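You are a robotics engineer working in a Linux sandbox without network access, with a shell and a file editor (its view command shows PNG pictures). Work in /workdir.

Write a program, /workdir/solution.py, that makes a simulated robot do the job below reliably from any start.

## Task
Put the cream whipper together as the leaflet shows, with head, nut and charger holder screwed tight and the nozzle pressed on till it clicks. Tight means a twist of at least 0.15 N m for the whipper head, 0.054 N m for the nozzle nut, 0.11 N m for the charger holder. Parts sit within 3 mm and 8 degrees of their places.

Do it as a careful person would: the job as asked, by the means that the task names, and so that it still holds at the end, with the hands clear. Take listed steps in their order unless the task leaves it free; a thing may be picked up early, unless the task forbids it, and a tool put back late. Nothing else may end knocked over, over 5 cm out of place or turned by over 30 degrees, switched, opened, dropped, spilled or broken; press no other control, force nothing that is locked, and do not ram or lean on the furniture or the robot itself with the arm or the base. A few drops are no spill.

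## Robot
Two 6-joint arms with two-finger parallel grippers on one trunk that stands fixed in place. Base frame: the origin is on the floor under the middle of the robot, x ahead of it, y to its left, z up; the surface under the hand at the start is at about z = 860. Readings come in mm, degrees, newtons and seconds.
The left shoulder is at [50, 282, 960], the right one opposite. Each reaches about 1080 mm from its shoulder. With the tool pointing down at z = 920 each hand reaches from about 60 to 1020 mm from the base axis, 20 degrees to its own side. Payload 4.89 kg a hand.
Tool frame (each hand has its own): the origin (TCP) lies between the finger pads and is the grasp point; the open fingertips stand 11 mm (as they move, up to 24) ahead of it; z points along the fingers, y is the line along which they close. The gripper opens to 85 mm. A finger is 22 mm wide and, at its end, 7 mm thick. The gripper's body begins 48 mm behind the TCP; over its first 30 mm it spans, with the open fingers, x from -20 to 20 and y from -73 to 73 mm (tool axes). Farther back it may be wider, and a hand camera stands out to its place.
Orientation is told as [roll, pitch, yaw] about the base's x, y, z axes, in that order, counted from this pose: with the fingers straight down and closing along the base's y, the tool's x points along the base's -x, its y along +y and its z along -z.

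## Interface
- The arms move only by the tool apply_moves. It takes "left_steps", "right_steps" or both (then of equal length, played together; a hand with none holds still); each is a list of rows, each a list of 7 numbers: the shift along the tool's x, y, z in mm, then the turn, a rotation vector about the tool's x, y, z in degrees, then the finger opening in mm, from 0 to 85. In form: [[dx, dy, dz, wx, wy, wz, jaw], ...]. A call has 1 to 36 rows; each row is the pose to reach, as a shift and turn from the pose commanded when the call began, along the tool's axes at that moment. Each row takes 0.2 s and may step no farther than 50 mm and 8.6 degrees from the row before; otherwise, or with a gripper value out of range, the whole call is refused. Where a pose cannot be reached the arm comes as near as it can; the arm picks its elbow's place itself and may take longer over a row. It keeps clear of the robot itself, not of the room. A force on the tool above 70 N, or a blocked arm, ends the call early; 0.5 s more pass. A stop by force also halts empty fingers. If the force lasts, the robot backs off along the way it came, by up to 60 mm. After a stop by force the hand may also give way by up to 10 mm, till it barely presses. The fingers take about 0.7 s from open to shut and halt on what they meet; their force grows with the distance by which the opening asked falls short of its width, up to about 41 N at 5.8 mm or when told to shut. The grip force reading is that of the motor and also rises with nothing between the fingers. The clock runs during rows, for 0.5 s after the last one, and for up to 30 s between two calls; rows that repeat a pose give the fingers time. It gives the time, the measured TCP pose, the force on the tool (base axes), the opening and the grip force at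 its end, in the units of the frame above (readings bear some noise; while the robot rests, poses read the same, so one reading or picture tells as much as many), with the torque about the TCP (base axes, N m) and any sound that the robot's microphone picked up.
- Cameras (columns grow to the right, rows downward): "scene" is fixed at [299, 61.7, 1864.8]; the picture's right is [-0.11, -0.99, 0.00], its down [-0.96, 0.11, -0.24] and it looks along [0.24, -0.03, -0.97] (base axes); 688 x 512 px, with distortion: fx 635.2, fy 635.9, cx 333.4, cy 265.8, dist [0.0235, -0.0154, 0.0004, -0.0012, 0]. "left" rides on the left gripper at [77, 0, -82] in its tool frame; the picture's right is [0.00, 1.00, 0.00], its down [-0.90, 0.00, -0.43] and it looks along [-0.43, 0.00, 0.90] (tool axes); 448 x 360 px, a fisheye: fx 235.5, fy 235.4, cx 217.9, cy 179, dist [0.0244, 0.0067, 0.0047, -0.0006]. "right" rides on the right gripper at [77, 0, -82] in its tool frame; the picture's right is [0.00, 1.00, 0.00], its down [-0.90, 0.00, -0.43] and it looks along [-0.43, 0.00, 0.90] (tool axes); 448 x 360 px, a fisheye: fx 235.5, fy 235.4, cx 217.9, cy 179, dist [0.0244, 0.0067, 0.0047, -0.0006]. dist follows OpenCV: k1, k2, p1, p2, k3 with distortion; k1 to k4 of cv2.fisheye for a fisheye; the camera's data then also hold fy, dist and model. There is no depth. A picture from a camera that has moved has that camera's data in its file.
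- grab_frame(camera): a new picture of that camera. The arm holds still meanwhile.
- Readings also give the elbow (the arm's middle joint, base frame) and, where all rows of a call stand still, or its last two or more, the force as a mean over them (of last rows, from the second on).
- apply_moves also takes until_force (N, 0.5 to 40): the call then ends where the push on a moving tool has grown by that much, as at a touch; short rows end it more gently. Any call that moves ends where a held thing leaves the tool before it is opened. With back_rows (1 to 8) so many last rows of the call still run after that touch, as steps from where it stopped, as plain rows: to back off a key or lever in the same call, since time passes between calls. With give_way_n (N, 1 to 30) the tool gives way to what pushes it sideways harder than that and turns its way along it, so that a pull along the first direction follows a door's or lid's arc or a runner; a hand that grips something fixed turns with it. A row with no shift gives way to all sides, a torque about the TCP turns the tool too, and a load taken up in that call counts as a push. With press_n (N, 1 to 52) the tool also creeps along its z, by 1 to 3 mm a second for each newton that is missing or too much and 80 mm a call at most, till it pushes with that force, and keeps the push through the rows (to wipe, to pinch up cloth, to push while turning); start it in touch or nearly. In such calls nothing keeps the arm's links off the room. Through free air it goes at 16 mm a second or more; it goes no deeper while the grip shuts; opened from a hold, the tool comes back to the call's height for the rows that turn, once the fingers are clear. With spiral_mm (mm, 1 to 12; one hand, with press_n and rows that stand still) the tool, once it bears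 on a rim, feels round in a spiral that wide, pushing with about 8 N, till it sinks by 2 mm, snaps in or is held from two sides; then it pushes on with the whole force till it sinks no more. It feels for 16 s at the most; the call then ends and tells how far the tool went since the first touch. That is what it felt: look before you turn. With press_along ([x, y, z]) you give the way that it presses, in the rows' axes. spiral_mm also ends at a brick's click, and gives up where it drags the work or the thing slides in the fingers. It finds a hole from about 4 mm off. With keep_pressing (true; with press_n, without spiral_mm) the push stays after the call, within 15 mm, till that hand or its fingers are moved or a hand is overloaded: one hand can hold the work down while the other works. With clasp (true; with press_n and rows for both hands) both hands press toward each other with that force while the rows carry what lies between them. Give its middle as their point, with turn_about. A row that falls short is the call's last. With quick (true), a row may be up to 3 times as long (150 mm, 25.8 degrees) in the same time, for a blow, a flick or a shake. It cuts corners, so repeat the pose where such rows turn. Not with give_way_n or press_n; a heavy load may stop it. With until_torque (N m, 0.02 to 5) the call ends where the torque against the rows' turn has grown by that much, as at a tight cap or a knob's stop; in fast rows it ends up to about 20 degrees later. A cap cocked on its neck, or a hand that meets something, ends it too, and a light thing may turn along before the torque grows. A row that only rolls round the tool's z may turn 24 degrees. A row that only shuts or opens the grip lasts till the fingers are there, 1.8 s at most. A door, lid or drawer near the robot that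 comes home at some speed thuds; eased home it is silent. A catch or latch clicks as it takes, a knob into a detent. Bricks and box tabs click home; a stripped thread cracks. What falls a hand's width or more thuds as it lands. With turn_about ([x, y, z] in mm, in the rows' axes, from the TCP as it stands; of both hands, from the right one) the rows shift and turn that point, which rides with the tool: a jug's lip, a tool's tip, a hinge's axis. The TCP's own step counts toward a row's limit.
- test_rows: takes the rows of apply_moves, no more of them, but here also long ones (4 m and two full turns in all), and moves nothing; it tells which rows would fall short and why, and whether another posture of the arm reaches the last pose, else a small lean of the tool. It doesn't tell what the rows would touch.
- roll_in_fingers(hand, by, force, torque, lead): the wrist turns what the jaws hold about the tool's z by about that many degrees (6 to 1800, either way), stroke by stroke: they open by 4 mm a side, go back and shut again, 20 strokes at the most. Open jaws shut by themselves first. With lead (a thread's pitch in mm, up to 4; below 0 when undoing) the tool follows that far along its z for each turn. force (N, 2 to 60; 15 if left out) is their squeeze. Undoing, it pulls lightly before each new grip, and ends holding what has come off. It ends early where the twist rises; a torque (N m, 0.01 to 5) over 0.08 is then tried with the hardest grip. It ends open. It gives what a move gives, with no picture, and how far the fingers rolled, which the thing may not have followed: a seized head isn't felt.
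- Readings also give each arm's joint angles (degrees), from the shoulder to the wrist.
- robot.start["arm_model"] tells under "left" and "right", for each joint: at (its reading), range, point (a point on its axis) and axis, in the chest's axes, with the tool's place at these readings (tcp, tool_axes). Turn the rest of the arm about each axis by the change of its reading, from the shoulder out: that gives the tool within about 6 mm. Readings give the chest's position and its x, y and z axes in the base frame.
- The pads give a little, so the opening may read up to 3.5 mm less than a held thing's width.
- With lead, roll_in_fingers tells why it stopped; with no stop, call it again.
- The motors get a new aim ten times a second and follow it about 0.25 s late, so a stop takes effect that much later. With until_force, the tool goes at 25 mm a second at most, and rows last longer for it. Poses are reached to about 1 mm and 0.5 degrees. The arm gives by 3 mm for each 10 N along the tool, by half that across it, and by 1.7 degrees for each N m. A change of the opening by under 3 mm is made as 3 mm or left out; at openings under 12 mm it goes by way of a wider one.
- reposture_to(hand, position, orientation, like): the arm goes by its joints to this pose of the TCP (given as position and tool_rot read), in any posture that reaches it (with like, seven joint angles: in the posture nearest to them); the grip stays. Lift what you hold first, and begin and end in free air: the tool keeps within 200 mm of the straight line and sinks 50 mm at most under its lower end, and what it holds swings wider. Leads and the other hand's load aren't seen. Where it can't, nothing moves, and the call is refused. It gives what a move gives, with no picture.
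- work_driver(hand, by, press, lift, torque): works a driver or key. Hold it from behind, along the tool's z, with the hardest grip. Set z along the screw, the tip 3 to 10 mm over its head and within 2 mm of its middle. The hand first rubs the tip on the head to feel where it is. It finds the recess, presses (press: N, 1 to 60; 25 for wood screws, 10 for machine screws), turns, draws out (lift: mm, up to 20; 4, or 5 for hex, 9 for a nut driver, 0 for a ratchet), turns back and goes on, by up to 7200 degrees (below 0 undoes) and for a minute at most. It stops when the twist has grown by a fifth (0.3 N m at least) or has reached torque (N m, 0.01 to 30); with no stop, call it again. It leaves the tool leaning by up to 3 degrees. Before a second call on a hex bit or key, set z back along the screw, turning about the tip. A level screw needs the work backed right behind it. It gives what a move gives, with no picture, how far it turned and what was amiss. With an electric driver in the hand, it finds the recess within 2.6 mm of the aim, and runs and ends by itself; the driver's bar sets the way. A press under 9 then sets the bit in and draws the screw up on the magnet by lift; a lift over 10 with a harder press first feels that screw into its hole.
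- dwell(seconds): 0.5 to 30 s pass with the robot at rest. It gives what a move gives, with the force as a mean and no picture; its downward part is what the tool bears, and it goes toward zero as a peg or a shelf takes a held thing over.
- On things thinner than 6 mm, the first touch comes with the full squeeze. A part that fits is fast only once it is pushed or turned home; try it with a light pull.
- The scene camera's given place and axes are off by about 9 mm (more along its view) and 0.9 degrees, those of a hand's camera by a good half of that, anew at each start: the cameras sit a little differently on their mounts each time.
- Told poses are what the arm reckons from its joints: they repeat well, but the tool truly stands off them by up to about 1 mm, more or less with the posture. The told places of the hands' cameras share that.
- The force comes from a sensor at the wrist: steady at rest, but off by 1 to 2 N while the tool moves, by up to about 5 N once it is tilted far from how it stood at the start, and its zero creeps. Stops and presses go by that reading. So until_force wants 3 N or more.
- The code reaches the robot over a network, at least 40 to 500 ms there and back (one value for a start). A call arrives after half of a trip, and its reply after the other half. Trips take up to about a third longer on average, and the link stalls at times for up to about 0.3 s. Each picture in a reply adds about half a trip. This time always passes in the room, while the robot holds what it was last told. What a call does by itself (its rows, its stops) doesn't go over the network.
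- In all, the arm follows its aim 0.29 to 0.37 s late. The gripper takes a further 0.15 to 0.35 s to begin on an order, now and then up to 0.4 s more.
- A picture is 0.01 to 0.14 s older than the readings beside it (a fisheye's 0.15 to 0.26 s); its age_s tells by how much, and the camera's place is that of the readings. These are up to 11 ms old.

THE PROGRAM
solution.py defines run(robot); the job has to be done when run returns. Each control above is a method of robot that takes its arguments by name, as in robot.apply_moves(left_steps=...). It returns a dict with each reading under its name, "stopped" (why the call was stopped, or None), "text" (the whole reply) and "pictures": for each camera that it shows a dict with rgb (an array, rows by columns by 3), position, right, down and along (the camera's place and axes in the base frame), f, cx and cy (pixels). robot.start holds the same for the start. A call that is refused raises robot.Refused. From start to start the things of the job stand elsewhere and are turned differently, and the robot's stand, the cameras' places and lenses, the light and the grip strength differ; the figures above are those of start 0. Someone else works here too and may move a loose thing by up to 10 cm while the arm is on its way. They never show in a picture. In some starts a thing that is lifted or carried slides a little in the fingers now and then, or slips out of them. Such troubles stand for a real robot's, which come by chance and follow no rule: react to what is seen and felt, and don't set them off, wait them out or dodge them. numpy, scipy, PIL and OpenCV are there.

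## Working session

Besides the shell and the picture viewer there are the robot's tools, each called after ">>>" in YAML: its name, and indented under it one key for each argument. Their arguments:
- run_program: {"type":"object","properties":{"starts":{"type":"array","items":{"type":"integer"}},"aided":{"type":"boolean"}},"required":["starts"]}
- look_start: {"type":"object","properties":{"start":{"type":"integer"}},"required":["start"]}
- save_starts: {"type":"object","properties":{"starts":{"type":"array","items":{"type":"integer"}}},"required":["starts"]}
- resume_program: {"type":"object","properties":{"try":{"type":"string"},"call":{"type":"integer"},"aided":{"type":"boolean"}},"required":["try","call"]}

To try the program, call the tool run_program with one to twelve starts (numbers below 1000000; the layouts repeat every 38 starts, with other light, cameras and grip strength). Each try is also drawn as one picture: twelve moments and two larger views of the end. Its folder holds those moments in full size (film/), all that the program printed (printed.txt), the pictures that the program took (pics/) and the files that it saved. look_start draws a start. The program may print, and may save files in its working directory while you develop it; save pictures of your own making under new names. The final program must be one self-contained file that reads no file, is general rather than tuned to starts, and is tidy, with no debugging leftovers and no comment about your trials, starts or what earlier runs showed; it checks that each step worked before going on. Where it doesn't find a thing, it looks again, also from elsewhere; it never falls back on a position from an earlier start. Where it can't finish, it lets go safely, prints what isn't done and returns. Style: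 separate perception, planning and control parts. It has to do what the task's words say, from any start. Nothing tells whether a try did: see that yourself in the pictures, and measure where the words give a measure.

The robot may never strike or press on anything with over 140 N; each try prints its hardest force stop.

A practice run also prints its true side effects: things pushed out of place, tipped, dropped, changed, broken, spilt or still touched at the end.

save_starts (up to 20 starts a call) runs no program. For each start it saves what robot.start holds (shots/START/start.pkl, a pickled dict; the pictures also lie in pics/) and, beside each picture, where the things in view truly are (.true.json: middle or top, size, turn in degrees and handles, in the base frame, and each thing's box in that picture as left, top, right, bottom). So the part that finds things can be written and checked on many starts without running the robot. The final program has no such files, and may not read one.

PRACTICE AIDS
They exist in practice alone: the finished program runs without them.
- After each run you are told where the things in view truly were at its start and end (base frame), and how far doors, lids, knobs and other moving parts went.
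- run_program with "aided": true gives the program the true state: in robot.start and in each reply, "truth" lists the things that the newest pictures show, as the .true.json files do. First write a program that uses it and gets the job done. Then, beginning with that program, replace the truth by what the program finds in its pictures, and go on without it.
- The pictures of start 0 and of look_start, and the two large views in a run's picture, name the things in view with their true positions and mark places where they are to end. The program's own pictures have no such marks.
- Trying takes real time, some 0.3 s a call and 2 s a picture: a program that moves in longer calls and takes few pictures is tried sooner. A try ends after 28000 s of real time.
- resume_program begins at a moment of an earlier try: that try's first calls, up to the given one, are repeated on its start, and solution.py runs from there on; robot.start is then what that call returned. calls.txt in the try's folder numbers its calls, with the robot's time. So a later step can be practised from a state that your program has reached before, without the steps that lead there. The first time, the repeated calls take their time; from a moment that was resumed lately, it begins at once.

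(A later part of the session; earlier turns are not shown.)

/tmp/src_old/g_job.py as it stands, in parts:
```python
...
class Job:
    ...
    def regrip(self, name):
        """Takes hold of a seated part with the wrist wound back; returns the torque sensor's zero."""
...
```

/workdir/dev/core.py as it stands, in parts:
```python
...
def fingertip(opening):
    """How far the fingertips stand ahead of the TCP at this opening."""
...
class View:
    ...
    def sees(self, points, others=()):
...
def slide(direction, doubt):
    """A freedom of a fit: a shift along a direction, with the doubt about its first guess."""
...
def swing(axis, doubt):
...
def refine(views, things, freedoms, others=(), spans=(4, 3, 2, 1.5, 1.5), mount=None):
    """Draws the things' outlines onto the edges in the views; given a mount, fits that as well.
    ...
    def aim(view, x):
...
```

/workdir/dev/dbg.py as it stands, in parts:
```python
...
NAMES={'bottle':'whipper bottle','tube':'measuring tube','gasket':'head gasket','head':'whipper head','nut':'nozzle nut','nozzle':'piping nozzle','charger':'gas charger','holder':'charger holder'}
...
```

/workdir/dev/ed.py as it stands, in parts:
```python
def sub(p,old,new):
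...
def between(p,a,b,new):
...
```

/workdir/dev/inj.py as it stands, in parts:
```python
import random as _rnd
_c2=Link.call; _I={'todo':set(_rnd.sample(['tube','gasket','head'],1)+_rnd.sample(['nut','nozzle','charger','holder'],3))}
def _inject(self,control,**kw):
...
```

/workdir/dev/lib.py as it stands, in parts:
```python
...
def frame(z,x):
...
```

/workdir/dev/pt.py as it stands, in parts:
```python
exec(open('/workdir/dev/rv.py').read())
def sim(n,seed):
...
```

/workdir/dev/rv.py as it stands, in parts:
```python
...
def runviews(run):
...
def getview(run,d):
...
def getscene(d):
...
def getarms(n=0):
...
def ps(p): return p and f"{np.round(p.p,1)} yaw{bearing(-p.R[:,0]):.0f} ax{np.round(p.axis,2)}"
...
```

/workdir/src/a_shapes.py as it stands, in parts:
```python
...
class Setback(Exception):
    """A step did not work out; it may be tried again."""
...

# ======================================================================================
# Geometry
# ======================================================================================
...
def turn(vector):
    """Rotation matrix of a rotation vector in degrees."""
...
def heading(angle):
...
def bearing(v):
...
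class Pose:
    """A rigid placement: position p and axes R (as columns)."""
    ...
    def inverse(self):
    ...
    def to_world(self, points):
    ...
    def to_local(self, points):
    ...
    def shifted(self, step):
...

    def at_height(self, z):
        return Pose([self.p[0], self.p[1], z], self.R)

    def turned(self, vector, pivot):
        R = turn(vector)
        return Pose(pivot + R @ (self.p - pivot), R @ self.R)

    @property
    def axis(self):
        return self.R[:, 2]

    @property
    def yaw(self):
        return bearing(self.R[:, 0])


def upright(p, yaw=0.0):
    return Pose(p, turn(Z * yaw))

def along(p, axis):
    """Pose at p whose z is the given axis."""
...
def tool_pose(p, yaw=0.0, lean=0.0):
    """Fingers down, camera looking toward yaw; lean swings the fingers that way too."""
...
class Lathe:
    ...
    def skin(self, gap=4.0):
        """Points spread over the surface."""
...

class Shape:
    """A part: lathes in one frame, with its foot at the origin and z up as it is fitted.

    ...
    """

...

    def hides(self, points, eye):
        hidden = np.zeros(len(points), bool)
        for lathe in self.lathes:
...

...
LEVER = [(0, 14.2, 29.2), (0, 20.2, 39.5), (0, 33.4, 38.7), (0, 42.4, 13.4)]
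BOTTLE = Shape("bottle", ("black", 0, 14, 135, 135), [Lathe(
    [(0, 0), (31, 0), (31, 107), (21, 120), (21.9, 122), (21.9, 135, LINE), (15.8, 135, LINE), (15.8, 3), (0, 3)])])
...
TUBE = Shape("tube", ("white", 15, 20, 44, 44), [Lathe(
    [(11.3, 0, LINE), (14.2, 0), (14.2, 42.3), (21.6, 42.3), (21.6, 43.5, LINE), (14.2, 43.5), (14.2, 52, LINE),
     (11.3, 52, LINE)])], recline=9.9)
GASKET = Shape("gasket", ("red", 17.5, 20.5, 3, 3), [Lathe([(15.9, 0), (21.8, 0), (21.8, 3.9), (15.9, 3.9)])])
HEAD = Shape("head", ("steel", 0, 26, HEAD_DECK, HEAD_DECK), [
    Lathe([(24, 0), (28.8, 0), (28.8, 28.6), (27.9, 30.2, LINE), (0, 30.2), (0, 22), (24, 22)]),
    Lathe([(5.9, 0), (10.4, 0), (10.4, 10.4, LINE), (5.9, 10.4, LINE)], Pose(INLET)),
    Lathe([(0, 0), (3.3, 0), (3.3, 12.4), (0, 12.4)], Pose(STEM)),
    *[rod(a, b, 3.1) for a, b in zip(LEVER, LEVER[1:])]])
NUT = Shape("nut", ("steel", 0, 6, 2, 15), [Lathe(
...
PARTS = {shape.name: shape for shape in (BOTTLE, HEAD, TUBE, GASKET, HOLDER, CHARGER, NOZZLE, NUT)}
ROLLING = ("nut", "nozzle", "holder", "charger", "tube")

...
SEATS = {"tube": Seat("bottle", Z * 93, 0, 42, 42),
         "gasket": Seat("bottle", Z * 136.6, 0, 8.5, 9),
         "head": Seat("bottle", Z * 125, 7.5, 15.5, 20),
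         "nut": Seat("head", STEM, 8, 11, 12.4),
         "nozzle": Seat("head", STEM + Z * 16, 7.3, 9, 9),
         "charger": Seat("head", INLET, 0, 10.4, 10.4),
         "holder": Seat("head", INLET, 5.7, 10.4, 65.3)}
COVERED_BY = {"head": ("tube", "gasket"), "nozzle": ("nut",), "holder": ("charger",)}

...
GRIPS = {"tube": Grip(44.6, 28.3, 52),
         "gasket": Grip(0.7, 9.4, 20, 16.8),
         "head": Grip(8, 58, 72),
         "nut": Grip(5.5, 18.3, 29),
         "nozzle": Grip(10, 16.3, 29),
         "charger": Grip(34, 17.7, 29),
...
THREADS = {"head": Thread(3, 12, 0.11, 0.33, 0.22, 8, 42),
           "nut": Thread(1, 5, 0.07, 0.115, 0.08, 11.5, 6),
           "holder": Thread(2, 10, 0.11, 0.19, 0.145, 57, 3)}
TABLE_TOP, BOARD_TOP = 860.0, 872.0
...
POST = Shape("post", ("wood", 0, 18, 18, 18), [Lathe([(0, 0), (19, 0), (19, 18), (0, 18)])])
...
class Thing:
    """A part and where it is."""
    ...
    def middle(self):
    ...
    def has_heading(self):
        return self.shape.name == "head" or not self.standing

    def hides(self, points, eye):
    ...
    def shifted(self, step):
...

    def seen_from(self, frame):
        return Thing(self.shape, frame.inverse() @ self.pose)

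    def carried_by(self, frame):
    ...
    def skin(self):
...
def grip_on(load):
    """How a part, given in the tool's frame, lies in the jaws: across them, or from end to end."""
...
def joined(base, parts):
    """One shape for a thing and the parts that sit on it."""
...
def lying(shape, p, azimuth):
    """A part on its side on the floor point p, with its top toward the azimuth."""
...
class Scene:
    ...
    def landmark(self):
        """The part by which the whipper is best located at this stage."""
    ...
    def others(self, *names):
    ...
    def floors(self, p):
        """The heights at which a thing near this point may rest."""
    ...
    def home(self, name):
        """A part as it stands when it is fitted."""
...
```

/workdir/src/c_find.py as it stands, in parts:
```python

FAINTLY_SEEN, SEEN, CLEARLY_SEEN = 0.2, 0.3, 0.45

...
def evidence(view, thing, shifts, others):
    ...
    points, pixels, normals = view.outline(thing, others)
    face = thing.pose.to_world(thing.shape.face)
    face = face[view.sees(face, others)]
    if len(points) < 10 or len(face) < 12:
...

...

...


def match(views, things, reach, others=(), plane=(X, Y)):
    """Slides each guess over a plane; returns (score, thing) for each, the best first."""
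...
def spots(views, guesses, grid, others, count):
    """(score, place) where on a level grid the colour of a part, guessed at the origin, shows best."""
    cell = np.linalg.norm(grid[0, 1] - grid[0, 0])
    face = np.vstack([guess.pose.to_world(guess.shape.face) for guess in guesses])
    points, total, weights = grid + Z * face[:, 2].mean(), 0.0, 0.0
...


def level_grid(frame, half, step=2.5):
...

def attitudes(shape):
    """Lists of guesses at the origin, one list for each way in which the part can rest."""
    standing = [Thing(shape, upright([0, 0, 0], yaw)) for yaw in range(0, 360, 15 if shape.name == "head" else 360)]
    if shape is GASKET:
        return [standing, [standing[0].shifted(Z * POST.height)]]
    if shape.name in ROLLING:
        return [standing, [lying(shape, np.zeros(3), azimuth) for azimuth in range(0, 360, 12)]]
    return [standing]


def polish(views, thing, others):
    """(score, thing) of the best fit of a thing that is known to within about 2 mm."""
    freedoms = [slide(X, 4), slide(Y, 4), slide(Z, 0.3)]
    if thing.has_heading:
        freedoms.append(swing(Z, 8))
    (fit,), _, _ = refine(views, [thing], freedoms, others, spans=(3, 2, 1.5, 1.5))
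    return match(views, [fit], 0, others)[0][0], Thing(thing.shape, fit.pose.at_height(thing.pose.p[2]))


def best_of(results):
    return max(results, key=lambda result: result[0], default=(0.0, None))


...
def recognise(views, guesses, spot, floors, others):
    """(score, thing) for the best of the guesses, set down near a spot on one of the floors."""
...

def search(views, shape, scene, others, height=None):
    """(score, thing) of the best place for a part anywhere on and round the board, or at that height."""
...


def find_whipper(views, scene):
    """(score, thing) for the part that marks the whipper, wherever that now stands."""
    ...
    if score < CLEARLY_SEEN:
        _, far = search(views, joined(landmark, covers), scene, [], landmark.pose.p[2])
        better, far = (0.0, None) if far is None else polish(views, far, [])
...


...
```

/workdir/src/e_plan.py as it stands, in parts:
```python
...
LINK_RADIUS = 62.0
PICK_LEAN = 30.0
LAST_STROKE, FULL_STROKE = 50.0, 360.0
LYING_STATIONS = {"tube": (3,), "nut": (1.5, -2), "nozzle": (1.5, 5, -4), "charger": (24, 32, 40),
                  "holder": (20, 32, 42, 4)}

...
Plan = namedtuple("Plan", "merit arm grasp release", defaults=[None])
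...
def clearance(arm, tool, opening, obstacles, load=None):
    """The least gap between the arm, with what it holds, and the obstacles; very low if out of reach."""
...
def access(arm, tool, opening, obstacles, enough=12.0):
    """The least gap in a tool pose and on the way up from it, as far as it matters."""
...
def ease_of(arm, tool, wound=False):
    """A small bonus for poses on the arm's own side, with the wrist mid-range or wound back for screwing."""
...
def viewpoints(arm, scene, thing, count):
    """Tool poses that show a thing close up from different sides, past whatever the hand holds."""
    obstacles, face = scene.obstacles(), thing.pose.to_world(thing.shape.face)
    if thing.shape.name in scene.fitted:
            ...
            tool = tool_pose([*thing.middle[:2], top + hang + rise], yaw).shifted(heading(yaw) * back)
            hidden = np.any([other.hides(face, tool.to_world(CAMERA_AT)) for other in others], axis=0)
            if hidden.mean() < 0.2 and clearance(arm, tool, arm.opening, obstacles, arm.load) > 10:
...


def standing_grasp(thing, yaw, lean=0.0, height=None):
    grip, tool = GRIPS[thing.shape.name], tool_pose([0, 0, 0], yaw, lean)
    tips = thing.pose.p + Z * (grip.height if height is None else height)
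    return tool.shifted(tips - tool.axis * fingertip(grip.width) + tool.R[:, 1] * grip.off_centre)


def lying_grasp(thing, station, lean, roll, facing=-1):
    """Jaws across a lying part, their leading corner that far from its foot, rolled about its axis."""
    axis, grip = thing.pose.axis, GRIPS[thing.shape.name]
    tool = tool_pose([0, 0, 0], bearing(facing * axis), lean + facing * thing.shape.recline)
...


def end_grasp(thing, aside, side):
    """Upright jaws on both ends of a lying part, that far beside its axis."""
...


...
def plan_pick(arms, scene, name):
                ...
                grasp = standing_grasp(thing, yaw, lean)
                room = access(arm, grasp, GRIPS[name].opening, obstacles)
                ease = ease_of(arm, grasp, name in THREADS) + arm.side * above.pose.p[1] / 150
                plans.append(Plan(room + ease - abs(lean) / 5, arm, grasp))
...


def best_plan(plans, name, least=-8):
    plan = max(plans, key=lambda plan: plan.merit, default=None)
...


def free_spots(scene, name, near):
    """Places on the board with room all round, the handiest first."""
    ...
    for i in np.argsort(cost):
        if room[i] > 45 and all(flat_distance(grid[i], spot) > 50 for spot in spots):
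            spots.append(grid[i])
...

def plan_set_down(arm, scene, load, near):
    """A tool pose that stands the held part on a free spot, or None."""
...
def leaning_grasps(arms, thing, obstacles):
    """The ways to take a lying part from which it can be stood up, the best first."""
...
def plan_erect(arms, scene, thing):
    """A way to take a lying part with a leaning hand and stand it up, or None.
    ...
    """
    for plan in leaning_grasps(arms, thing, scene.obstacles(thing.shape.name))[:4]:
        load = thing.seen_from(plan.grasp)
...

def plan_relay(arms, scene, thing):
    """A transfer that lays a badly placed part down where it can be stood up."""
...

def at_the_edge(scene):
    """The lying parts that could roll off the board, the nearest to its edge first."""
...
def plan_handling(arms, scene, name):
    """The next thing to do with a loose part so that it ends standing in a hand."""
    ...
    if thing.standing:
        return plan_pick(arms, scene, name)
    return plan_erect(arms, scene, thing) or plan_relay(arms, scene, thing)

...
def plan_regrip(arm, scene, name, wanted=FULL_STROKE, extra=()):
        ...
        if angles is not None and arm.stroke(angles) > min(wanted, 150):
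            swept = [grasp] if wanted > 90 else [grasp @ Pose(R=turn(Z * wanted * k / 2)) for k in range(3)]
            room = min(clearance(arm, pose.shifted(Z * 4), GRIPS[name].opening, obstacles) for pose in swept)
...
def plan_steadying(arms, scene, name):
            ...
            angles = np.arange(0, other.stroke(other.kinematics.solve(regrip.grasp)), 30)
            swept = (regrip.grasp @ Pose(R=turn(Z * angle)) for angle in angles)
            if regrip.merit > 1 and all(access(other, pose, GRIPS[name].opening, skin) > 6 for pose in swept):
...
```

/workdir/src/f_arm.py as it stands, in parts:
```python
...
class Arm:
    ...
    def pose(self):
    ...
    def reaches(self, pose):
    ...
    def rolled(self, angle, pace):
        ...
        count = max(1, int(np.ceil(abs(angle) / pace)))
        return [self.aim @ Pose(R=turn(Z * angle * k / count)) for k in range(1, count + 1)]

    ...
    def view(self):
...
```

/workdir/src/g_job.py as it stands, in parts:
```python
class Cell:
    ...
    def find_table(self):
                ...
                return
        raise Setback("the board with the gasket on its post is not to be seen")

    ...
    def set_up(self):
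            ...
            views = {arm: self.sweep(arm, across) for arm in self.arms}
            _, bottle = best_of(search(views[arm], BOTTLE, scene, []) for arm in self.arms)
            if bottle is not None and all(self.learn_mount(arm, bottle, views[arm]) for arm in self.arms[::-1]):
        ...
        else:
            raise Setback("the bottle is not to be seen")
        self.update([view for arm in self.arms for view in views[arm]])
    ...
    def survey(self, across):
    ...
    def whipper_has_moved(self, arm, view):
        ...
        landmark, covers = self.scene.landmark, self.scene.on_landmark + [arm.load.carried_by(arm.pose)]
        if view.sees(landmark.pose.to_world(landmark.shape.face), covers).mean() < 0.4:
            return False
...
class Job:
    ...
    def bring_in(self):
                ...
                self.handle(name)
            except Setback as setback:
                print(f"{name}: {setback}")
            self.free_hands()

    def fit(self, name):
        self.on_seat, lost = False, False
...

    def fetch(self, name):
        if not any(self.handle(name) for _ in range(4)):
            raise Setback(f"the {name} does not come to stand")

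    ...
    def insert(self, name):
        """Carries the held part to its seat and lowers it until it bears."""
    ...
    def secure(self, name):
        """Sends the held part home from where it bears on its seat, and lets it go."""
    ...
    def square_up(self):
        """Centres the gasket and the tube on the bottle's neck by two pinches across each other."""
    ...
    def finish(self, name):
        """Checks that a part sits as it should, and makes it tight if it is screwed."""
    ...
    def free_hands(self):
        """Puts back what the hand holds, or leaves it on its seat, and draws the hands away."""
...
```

View /tmp/a.png

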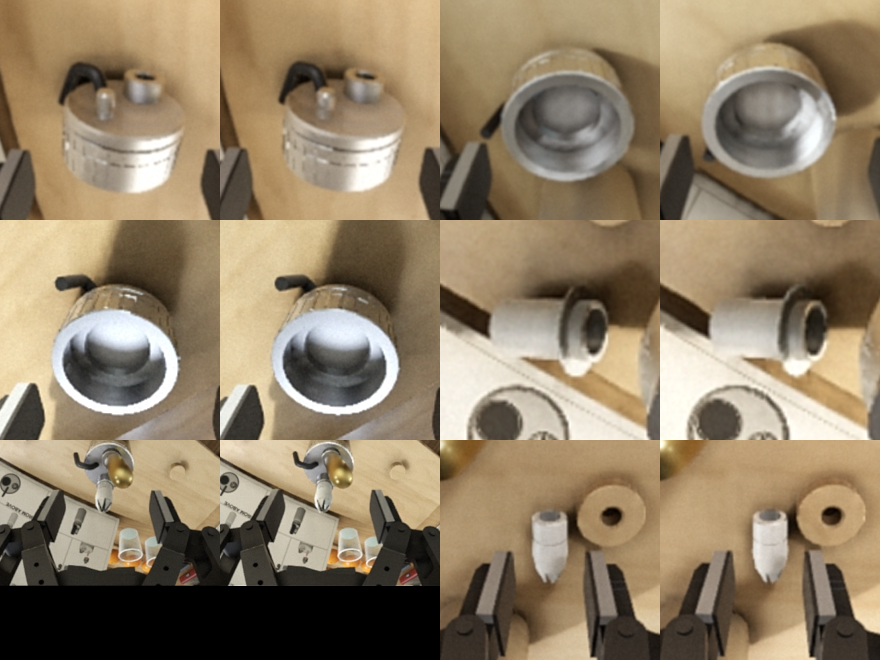

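```bash
cd /workdir && cat > /tmp/e.py <<'EOF'
exec(open('/workdir/dev/ed.py').read())
# ---------- perception of more attitudes
between('a_shapes.py','class Shape:','    def hides(self, points, eye):\n        hidden','''def zone(inner, outer, low, high):
    """Points spread through a ring-shaped space."""
    k = np.arange(40) + 0.5
    r = np.sqrt(inner ** 2 + (outer ** 2 - inner ** 2) * k / 40)
    return np.column_stack([r * np.cos(2.4 * k), r * np.sin(2.4 * k), low + (high - low) * (0.755 * k % 1)])


class Shape:
    """A part: lathes in one frame, with its foot at the origin and z up as it is fitted.

    Its colour shows on its face while it stands, else on its flank; recline is the slope of its axis when it lies.
    """

    def __init__(self, name, colour, face, lathes, lines=(), flank=None, recline=0.0):
        self.name, self.colour, self.lathes, self.lines, self.recline = name, colour, lathes, lines, recline
        self.face, self.flank = zone(*face), zone(*flank or face)
        self.radius, self.height = lathes[0].radius, lathes[0].top
        self.skin = np.vstack([lathe.skin() for lathe in lathes])

''')
import re
p='/workdir/src/a_shapes.py'; s=open(p).read()
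s=re.sub(r'Shape\("(\w+)", \("(\w+)", ',r'Shape("\1", "\2", (',s); open(p,'w').write(s)
sub('a_shapes.py','], recline=9.9)','], flank=(0, 11, 4, 40), recline=9.9)')
sub('a_shapes.py','zip(LEVER, LEVER[1:])]])','zip(LEVER, LEVER[1:])]], flank=(0, 24, 0, 14))')
sub('a_shapes.py','ROLLING = ("nut", "nozzle", "holder", "charger", "tube")','ROLLING = ("nut", "nozzle", "holder", "charger", "tube", "head")\nFLAT_TOPPED = ("tube", "head")')
sub('a_shapes.py','''    @property
    def has_heading(self):
''','''    @property
    def upside_down(self):
        return self.pose.axis[2] < -0.9

    @property
    def face(self):
        return self.pose.to_world(self.shape.face if self.standing else self.shape.flank)

    @property
    def has_heading(self):
''')
sub('a_shapes.py','''    def seen_from(self, frame):''','''    def spun(self, angle):
        return Thing(self.shape, self.pose.spun(angle))

    def seen_from(self, frame):''')
sub('a_shapes.py','''    @property
    def axis(self):''','''    def spun(self, angle):
        """Turned about its own z."""
        return Pose(self.p, self.R @ turn(Z * angle))

    @property
    def axis(self):''')
sub('c_find.py','''    face = thing.pose.to_world(thing.shape.face)
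    face = face[view.sees(face, others)]''','''    face = thing.face[view.sees(thing.face, others)]''')
sub('c_find.py','guess.pose.to_world(guess.shape.face) for','guess.face for')
sub('e_plan.py','obstacles, face = scene.obstacles(), thing.pose.to_world(thing.shape.face)','obstacles = scene.obstacles()')
sub('e_plan.py','other.hides(face, tool','other.hides(thing.face, tool')
sub('g_job.py','landmark.pose.to_world(landmark.shape.face)','landmark.face')
sub('e_plan.py','grasp @ Pose(R=turn(Z * wanted * k / 2))','grasp.spun(wanted * k / 2)')
sub('e_plan.py','swept = (regrip.grasp @ Pose(R=turn(Z * angle)) for angle in angles)','swept = map(regrip.grasp.spun, angles)')
sub('f_arm.py','self.aim @ Pose(R=turn(Z * angle * k / count))','self.aim.spun(angle * k / count)')
between('c_find.py','def attitudes(shape):','def best_of','''def attitudes(shape):
    """Lists of guesses at the origin, one list for each way in which the part can rest, the likeliest first."""
    standing = [Thing(shape, upright([0, 0, 0], yaw)) for yaw in range(0, 360, 15 if shape.name == "head" else 360)]
    yield standing
    if shape is GASKET:
        yield [standing[0].shifted(Z * POST.height)]
    if shape.name in ROLLING:
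        yield [lying(shape, np.zeros(3), azimuth) for azimuth in range(0, 360, 12)]
    if shape.name in FLAT_TOPPED:
        yield [Thing(shape, along(Z * shape.skin[:, 2].max(), -Z))]


def polish(views, thing, others):
    """(score, thing) of the best fit of a thing that is known to within about 2 mm."""
    if thing.shape is HEAD and not thing.standing:
        thing = match(views, [thing.spun(angle) for angle in range(0, 360, 10)], 0, others)[0][1]
    freedoms = [slide(X, 4), slide(Y, 4), slide(Z, 0.3)] + [swing(Z, 8)] * thing.has_heading
    (fit,), _, _ = refine(views, [thing], freedoms, others, spans=(3, 2, 1.5, 1.5))
    return match(views, [fit], 0, others)[0][0], Thing(thing.shape, fit.pose.at_height(thing.pose.p[2]))


''')
between('c_find.py','def search(','def find_whipper','''def search(views, ways, scene, others, height=None):
    """(score, thing) for a part resting in one of these ways anywhere on and round the board, or at that height."""
    grid = level_grid((scene.board @ Pose([-20, 0, 0])).at_height(height or BOARD_TOP), (175, 450))
    results = []
    for guesses in ways:
        found = spots(views, guesses, grid, others, 4)
        for shown, spot in found:
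            if shown > 0.3 * found[0][0]:
                score, thing = recognise(views, guesses, spot, [height] if height else scene.floors(spot), others)
                results.append((score + 0.3 * shown, thing))
        if best_of(results)[0] > BEYOND_DOUBT:
            break
    return best_of(results)


''')
sub('c_find.py','FAINTLY_SEEN, SEEN, CLEARLY_SEEN = 0.2, 0.3, 0.45','FAINTLY_SEEN, SEEN, CLEARLY_SEEN, BEYOND_DOUBT = 0.2, 0.3, 0.45, 0.72')
sub('c_find.py','search(views, joined(landmark, covers), scene','search(views, [next(attitudes(joined(landmark, covers)))], scene')
sub('g_job.py','search(views[arm], BOTTLE,','search(views[arm], attitudes(BOTTLE),')
sub('g_job.py','search(views, shape,','search(views, attitudes(shape),')
sub('a_shapes.py','return self.shape.name == "head" or not self.standing','return self.shape.name == "head" or not (self.standing or self.upside_down)')
# ---------- grasps
between('e_plan.py','def standing_grasp(','def lying_grasp','''def standing_grasp(thing, yaw, lean=0.0, height=None):
    """Jaws on a standing part; leaning ones take a low rim by their lower corners."""
    grip, tool = GRIPS[thing.shape.name], tool_pose([0, 0, 0], yaw, lean)
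    corner = 9 * np.sign(lean) if thing.shape in (TUBE, GASKET) else 0
    height = max(grip.height if height is None else height, 0 if corner else 1 + 11 * abs(tool.R[2, 0]))
    return tool.shifted(thing.pose.p + Z * height - tool.to_world([corner, -grip.off_centre, fingertip(grip.width)]))


''')
between('e_plan.py','def end_grasp(','def best_plan','''def end_grasp(thing, aside, lean, side):
    """Jaws on both ends of a lying part, that far beside its axis."""
    yaw, tip = bearing(thing.pose.axis) + 90 * side, fingertip(thing.shape.height)
    tool = tool_pose(thing.middle + heading(yaw) * aside, yaw, lean)
    return tool.at_height(max(thing.bottom + 1.3, thing.middle[2] - 9) + 11 * abs(tool.R[2, 0])) @ Pose(-Z * tip)


def with_lever(thing, obstacles):
    """The obstacles, and what stands out from the part itself."""
    outside = np.hypot(*thing.shape.skin[:, :2].T) > thing.shape.radius + 1
    return np.vstack([obstacles, thing.skin[outside]])


def room_to_grip(arm, grasp, thing, obstacles, enough=12.0):
    """The least gap while the open jaws come down round a part and shut on it."""
    grip = grip_on(thing.seen_from(grasp))
    room = access(arm, grasp, grip.opening, obstacles, enough)
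    return room if room < -8 else min(room, clearance(arm, grasp, grip.width, obstacles) + 1)


def plan_pick(arms, scene, thing):
    """The best way to take a standing part such that the same arm can also fit it."""
    name, plans = thing.shape.name, []
    obstacles, above = with_lever(thing, scene.obstacles(name)), scene.home(name).shifted(Z * (SEATS[name].entry + 20))
    for arm in arms:
        if not any(arm.reaches(standing_grasp(above, yaw)) for yaw in (0, 90)):
            continue
        for lean in (0, 15, -15, 28, -28) if name == "charger" else (0,):
            for yaw in range(0, 360, 10):
                grasp = standing_grasp(thing, yaw, lean)
                room = room_to_grip(arm, grasp, thing, obstacles)
                ease = ease_of(arm, grasp, name in THREADS) + arm.side * above.pose.p[1] / 150
                plans += [Plan(room + ease - abs(lean) / 5, arm, grasp)] * int(room > 0)
            if any(plan.merit > 8 for plan in plans):
                break
    return max(plans, key=lambda plan: plan.merit, default=None)


def plan_shift(arms, scene, thing):
    """A transfer, with a leaning hand, of a standing part that an upright hand can't get at."""
    obstacles = with_lever(thing, scene.obstacles(thing.shape.name))
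    grasps = [(abs(lean) / 15, standing_grasp(thing, yaw, lean)) for lean in LEANS[1:] for yaw in range(0, 360, 12)]
    plan = best_plan(roomy_grasps(arms, thing, grasps, obstacles), thing.shape.name, -2)
    release = plan_set_down(plan.arm, scene, thing.seen_from(plan.grasp), thing.middle)
    if release is None:
        raise Setback(f"there is no room to set the {thing.shape.name} down")
    return plan._replace(release=release)


def roomy_grasps(arms, thing, grasps, obstacles):
    """Plans for (cost, grasp) pairs; the cheap ones are tried first, till dearer ones can't be better."""
    plans = []
    for cost, grasp in sorted(grasps, key=lambda pair: pair[0]):
        if any(plan.merit > 5.5 - cost / 2 for plan in plans):
            break
        plans += [Plan(room_to_grip(arm, grasp, thing, obstacles, 5) + ease_of(arm, grasp) / 4 - cost / 2, arm, grasp)
                  for arm in arms]
    return plans


''')
sub('e_plan.py','PICK_LEAN = 30.0\n','PICK_LEAN, LEANS = 30.0, (0, 20, -20, -35, -50)\n')
sub('e_plan.py','''LYING_STATIONS = {"tube": (3,), "nut": (1.5, -2), "nozzle": (1.5, 5, -4), "charger": (24, 32, 40),
                  "holder": (20, 32, 42, 4)}''','''LYING_STATIONS = {"tube": (3, 12), "head": (3,), "nut": (1.5, -2), "nozzle": (1.5, 5, -4, 14),
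                  "charger": (24, 32, 40), "holder": (20, 32, 42, 4)}''')
sub('e_plan.py','''            room = access(arm, grasp, GRIPS[name].opening, obstacles)
            if room > 3:''','''            room = room_to_grip(arm, grasp, thing, obstacles)
            if room > 3:''')
sub('e_plan.py','leaning_grasps(arms, thing, scene.obstacles(thing.shape.name))[:4]','leaning_grasps(arms, thing, with_lever(thing, scene.obstacles(thing.shape.name)))[:4]')
between('e_plan.py','def plan_relay(','def at_the_edge','''def relay_grasps(thing):
    """(cost, grasp, the part's pose with its x to what is to be up) for laying a part down elsewhere."""
    shape = thing.shape
    if thing.upside_down:
        laid = lying(shape, np.zeros(3), 0)
        hold = laid.pose.inverse() @ lying_grasp(laid, shape.height / 2 - 7, PICK_LEAN - shape.recline, 0, facing=1)
        frames = map(thing.pose.spun, range(0, 360, 10))
        return [(0, frame @ hold, frame) for frame in frames
                if frame.to_local(thing.skin)[:, 0].min() > -shape.radius - 0.5]
    across = itertools.product(enumerate(LYING_STATIONS[shape.name]), LEANS, (0, 12, -12), (1, -1))
    grasps = [(rank / 2 + abs(roll) / 2 + abs(lean) / 15, lying_grasp(thing, station, lean, roll, facing))
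              for (rank, station), lean, roll, facing in across]
    grasps += [(3 + abs(aside) / 4 + abs(lean) / 15, end_grasp(thing, aside, lean, side))
               for aside, lean, side in itertools.product((0, 4, -4), LEANS[:4], (1, -1)) if shape is not HEAD]
    return [(cost, grasp, along(thing.pose.p, thing.pose.axis)) for cost, grasp in grasps]


def plan_relay(arms, scene, thing):
    """A transfer that lays a badly placed or overturned part down where it can be stood up."""
    name, obstacles, grasps = thing.shape.name, scene.obstacles(thing.shape.name), relay_grasps(thing)
    plan = best_plan(roomy_grasps(arms, thing, [way[:2] for way in grasps], with_lever(thing, obstacles)), name, -2)
    hold = next(frame.inverse() @ grasp for _, grasp, frame in grasps if grasp is plan.grasp)
    for spot in free_spots(scene, name, thing.middle):
        for azimuth in scene.board.yaw + np.array([0, 45, -45, 90, -90, 135, -135, 180]):
            laid = [lying(thing.shape, spot, azimuth + error) for error in (0, 12, -12)]
            if (room_to_grip(plan.arm, laid[0].pose @ hold, laid[0], obstacles) > 8
                    and all(leaning_grasps(arms, outcome, obstacles) for outcome in laid)):
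                return plan._replace(release=laid[0].pose @ hold)
    raise Setback(f"there is no room to turn the {name}")


''')
sub('e_plan.py','        return plan_pick(arms, scene, name)\n','        return plan_pick(arms, scene, thing) or plan_shift(arms, scene, thing)\n')
sub('e_plan.py','if room[i] > 45 and','if room[i] > max(45, PARTS[name].radius + 25) and')
sub('g_job.py','for _ in range(4)):\n            raise Setback(f"the {name} does not come to stand")','for _ in range(5)):\n            raise Setback(f"the {name} does not come to stand")')
EOF
python3 /tmp/e.py; python3 dev/build.py dbg.py log.py; cat > /tmp/a.py <<'EOF'
exec(open('/workdir/dev/rv.py').read())
import re
for st,name in((54,'head'),(77,'head'),(80,'head'),(51,'tube'),(82,'nozzle'),(76,'nozzle'),(83,'nut'),(86,'nut'),(88,'nut')):
    run=f'035_start{st}'; V=runviews(run); T=list(V.values())[-1]['truth'][NAMES[name]]; log=open(f'/workdir/runs/{run}/log.txt').read(); ns=list(V)
    ends=[int(x) for x in re.findall(r'\[(\d+) \d+\] find_whipper 6',log)]
    for n in ends[-3:] if st==51 else ends[-1:]:
        i=ns.index(n); vs=[getview(run,V[j]) for j in ns[i-5:i+1]]; s=getscene(V[n]); T=V[n]['truth'][NAMES[name]]; t0=time.time()
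        R=[search(vs,[g],s,s.others(name)) for g in attitudes(PARTS[name])]; sc,t=best_of(R)
        print(st,name,np.round([r[0] for r in R],2),np.round(t.middle),np.round(t.pose.axis,1),T['centre'],T['tilt'],f'{time.time()-t0:.0f}s')
    s.parts[name]=t; t0=time.time(); arms=getarms(st)
    try:
        for _ in range(4):
            p=plan_handling(arms,s,name); print('    ',p.arm.name,round(p.merit,1),ps(p.grasp),'->',ps(p.release),f'{time.time()-t0:.0f}s')
            if p.release is None: break
            s.parts[name]=s.parts[name].seen_from(p.grasp).carried_by(p.release)
    except Setback as e: print('    ',e)
EOF
python3 /tmp/a.py
```

```text
54 head [0.36 0.59 0.45] [628.  59. 901.] [-0.1 -1.   0. ] [633.0, 52.0, 896.0] 90 10s
     left 5.0 [627.9  60.5 911. ] yaw-97 ax[ 0.  0. -1.] -> [591.3  81.  911. ] yaw4 ax[ 0.  0. -1.] 0s
     left 9.6 [599.4  81.7 913.9] yaw-176 ax[-0.5  -0.04 -0.87] -> [582.3  72.7 894.1] yaw-140 ax[ 0.66  0.56 -0.5 ] 0s
     right 12.1 [592.4  81.1 899.2] yaw120 ax[ 0.  0. -1.] -> None 1s
77 head [0.54 0.59 0.85] [ 502. -123.  899.] [ 0.  0. -1.] [511.0, -125.0, 892.0] 177 6s
     right 5.2 [ 504.5 -136.2  906.6] yaw-80 ax[-0.15  0.85 -0.5 ] -> [389.9 -13.9 913.9] yaw43 ax[ 0.37  0.34 -0.87] 1s
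     left -2.6 [397.8  -1.7 921. ] yaw-143 ax[-0.27 -0.45 -0.85] -> [406.9   7.7 894.1] yaw55 ax[-0.5  -0.71 -0.5 ] 1s
     right 12.2 [395.1  -9.1 899.2] yaw130 ax[ 0.  0. -1.] -> None 2s
80 head [0.5  0.52 0.77] [535. 481. 899.] [ 0.  0. -1.] [527.0, 482.0, 892.0] 177 11s
     no hand gets at the head
51 tube [0.19 0.37 0.31] [612. -55. 890.] [-0.5  0.9  0.2] [612.0, -55.0, 891.0] 80 4s
51 tube [0.22 0.26 0.24] [661.  16. 878.] [-0.3 -0.9  0.2] [612.0, -55.0, 891.0] 80 3s
51 tube [0.25 0.36 0.25] [612. -55. 890.] [-0.5  0.9  0.2] [612.0, -55.0, 891.0] 80 3s
     right 1.7 [611.1 -53.5 906.5] yaw119 ax[ 0.08 -0.15 -0.98] -> [509.7 165.6 906.5] yaw-3 ax[-0.18  0.01 -0.98] 2s
     right 10.0 [503.4 165.9 907.2] yaw177 ax[-0.34  0.02 -0.94] -> [490.8 165.7 896.2] yaw180 ax[ 0.87 -0.   -0.5 ] 2s
     left 13.2 [508.1 165.7 940. ] yaw-10 ax[ 0.  0. -1.] -> None 3s
82 nozzle [0.46 0.84] [605.   5. 881.] [-1.  -0.1  0. ] [605.0, 5.0, 880.0] 90 2s
     left 2.8 [606.   -2.5 898.3] yaw-82 ax[-0.05  0.34 -0.94] -> [ 563.9 -131.2  898.3] yaw46 ax[-0.24 -0.24 -0.94] 3s
     right 12.1 [ 561.6 -139.7  899.5] yaw136 ax[-0.36  0.35 -0.87] -> [ 568.  -153.2  895. ] yaw-60 ax[-0.43  0.75 -0.5 ] 3s
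     right 12.6 [ 558.5 -136.8  906. ] yaw20 ax[ 0.  0. -1.] -> None 4s
76 nozzle [0.62 0.37] [604. -81. 891.] [0. 0. 1.] [605.0, -81.0, 891.0] 0 3s
     right 4.5 [596.7 -84.5 904.5] yaw24 ax[ 0.31  0.14 -0.94] -> [535.9  90.2 904.5] yaw9 ax[ 0.34  0.05 -0.94] 2s
     left 12.2 [544.   91.4 906. ] yaw-20 ax[ 0.  0. -1.] -> None 3s
83 nut [0.65 0.54] [510.  57. 884.] [0. 0. 1.] [511.0, 57.0, 884.0] 0 2s
     left 3.2 [504.6  39.3 896.8] yaw-108 ax[ 0.24  0.73 -0.64] -> [561.  -26.4 896.8] yaw-93 ax[ 0.04  0.76 -0.64] 3s
     left 12.5 [561.9  -8.1 901.4] yaw120 ax[ 0.  0. -1.] -> None 4s
86 nut [0.59 0.57] [580. -16. 884.] [0. 0. 1.] [584.0, -17.0, 881.0] 90 1s
     right 4.4 [572.7 -19.2 900. ] yaw24 ax[ 0.31  0.14 -0.94] -> [596.8 135.8 900. ] yaw39 ax[ 0.27  0.22 -0.94] 2s
     left 12.6 [603.2 141.  901.4] yaw140 ax[ 0.  0. -1.] -> None 3s
88 nut [0.74 0.56] [424. -26. 884.] [0. 0. 1.] [425.0, -27.0, 884.0] 0 1s
     right 3.3 [426.3 -44.6 896.8] yaw-84 ax[-0.08  0.76 -0.64] -> [491.3 221.8 896.8] yaw171 ax[ 0.76 -0.12 -0.64] 3s
     left 13.6 [509.4 218.9 901.4] yaw140 ax[ 0.  0. -1.] -> None 4s<string>:1119: RuntimeWarning: divide by zero encountered in divide
<string>:1119: RuntimeWarning: invalid value encountered in divide
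<string>:73: RuntimeWarning: invalid value encountered in matmul
```

```bash
cd /workdir && cat > /tmp/e.py <<'EOF'
exec(open('/workdir/dev/ed.py').read())
sub('e_plan.py','''    return plan_erect(arms, scene, thing) or plan_relay(arms, scene, thing)''','''    return (None if thing.upside_down else plan_erect(arms, scene, thing)) or plan_relay(arms, scene, thing)''')
sub('a_shapes.py','''# ======================================================================================
# Geometry''','''class Impasse(Exception):
    """The job can't be finished."""


# ======================================================================================
# Geometry''')
between('g_job.py','    def fit(self, name):','    def fetch','''    def fit(self, name, on_seat=False):
        self.on_seat, lost = on_seat, False
        for attempt in range(self.TRIES):
            try:
                if lost or not (self.on_seat or name in self.scene.parts):
                    self.cell.survey((-60, -25, 15)[attempt % 3])
                if not self.on_seat and name in self.scene.parts:
                    if attempt:
                        self.check_part_beneath()
                    self.fetch(name)
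                    self.insert(name)
                    self.secure(name)
                elif lost and name == "gasket":
                    self.square_up()
                self.finish(name)
                return
            except Setback as setback:
                print(f"{name}: {setback}")
                lost = isinstance(setback, Lost) or (attempt > 1 and not self.on_seat)
                self.free_hands()
        raise Impasse(f"the {name} could not be fitted")

    def check_part_beneath(self):
        """Sees to it that the part fitted last, if it only lies in its seat, has not been knocked out of it."""
        if self.scene.fitted[-1] in LAID_IN:
            self.fit(self.scene.fitted[-1], on_seat=True)
            self.on_seat = False

''')
sub('a_shapes.py','COVERED_BY = {','LAID_IN = ("tube", "gasket", "charger")\nCOVERED_BY = {')
sub('g_job.py','''    except Setback as setback:
        print(f"Stopped: {setback}. ''','''    except (Setback, Impasse) as reason:
        print(f"Stopped: {reason}. ''')
sub('g_job.py','raise Setback("the board with','raise Impasse("the board with')
sub('g_job.py','raise Setback("the bottle is not','raise Impasse("the bottle is not')
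sub('/workdir/dev/inj.py',"['tube','gasket','head'],1","['tube','gasket','head','head'],2")
sub('/workdir/dev/inj.py',"TRIES=5","TRIES=6")
EOF
python3 /tmp/e.py; python3 dev/build.py dbg.py log.py inj.py; sed -i 's/for _ in range(4):/for _ in range(5):/' dev/pt.py; timeout 280 python3 dev/pt.py 0 9 2 | cut -c1-130 & timeout 280 python3 dev/pt.py 9 18 2 | cut -c1-130 > /tmp/o; wait; cat /tmp/o
```

```text
0 | tub:P13^25@70 gas:P2^44@70 hea:P12^67@108S25 nut:R5EP14^92@108S25 noz:EP14^68@90 cha:P13^55@70 hol:R5EP14^55@108S25 22s
1 noz:E | tub:P14^25@70 gas:P2^37@70 hea:P13S23 nut:EP15^92@108S24 noz:P13^25@90 cha:P14^55@70 hol:R5EP13^92@108S24 23s
2 noz:E | tub:P14^25@70 gas:P4^37@90 hea:P14^80@108S23 nut:R5EP13^25@90S23 noz:P12^25@108 cha:P15^25@108 hol:EP13^25@90S25 20s
3 | tub:P12^25@70 gas:P3^37@70 hea:P14^55@108S23 nut:EP13^92@108S24 noz:EP13^25@108 cha:P13^25@135 hol:EP13^92@90S24 21s
4 | tub:P15^25@70 gas:P5^37@70 hea:P16^55@108S25 nut:EP14^92@108S25 noz:EP14^25@108 cha:P15^67@70 hol:EP14^55@90S25 18s
5 nut:E | tub:P13^55@70 gas:P2^37@70 hea:P12^25@135S23 nut:P11^115@108S23 noz:R6EP15^25@90 cha:P14^55@90 hol:EP14S23 25s
6 | tub:P13^25@108 gas:P4^37@90 hea:P13^25@135S24 nut:EP13S24 noz:R4EP13^55@108 cha:P13^55@90 hol:EP13^56@70S24 27s
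7 | tub:P14^25@70 gas:P4^37@90 hea:P10^55@108S23 nut:R4EP12^25@90S24 noz:R5EP12^55@108 cha:P12^25@108 hol:EP12^25@90S25 22s
8 nut:E | tub:P14^25@108 gas:P4^37@90 hea:P13^67@90S24 nut:P13S24 noz:R5EP13^55@108 cha:P12^55@90 hol:EP12S25 27s
9 | tub:P14^25@70 gas:P4^37@90 hea:P13^61@90S24 nut:R4EP12^25@90S24 noz:EP12^55@108 cha:P13^61@108 hol:EP12^25@90S26 22s
10 | tub:P13^25@70 gas:P3^37@90 hea:P12^61@108S23 nut:EP14^25@135S25 noz:R5EP14^25@108 cha:P13^55@70 hol:EP13^55@90S25 21s
11 hol:E | tub:P13^55@90 gas:P4^37@90 hea:P14^92@108S23 nut:EP13^92@90S23 noz:EP12^55@108 cha:P12^55@90 hol:P14^25@108S23 19s
12 nut:E | tub:P13^25@108 gas:P2^37@90 hea:P9^91@90S23 nut:P14S23 noz:EP13^25@108 cha:P12^55@70 hol:EP13S24 25s
13 | tub:P13^32@70 gas:P3^37@70 hea:P14^55@108S24 nut:EP13^25@108S24 noz:EP13^25@108 cha:P13^25@90 hol:EP13^55@135S24 24s
14 nut:E | tub:P14^25@70 gas:P2^68@70 hea:P11^44@108S23 nut:P12^55@135S24 noz:EP13^25@108 cha:P12^25@135 hol:EP14^92@90S25 25s
15 | tub:P13^25@108 gas:P1^37@108 hea:P12^80@90S25 nut:EP15^55@90S26 noz:R5EP15^55@108 cha:P13^25@108 hol:R5EP15^25@90S26 24s
16 noz:E | tub:P14^25@70 gas:P1^37@90 hea:P12^25@108S25 nut:EP15S25 noz:P15^25@135 cha:P14^104@90 hol:EP15S25 25s
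17 | tub:P14^56@90 gas:P5^37@90 hea:P15^68@108S24 nut:EP13S24 noz:EP13^25@108 cha:P11^25@70 hol:EP13^25@90S26 22s
```

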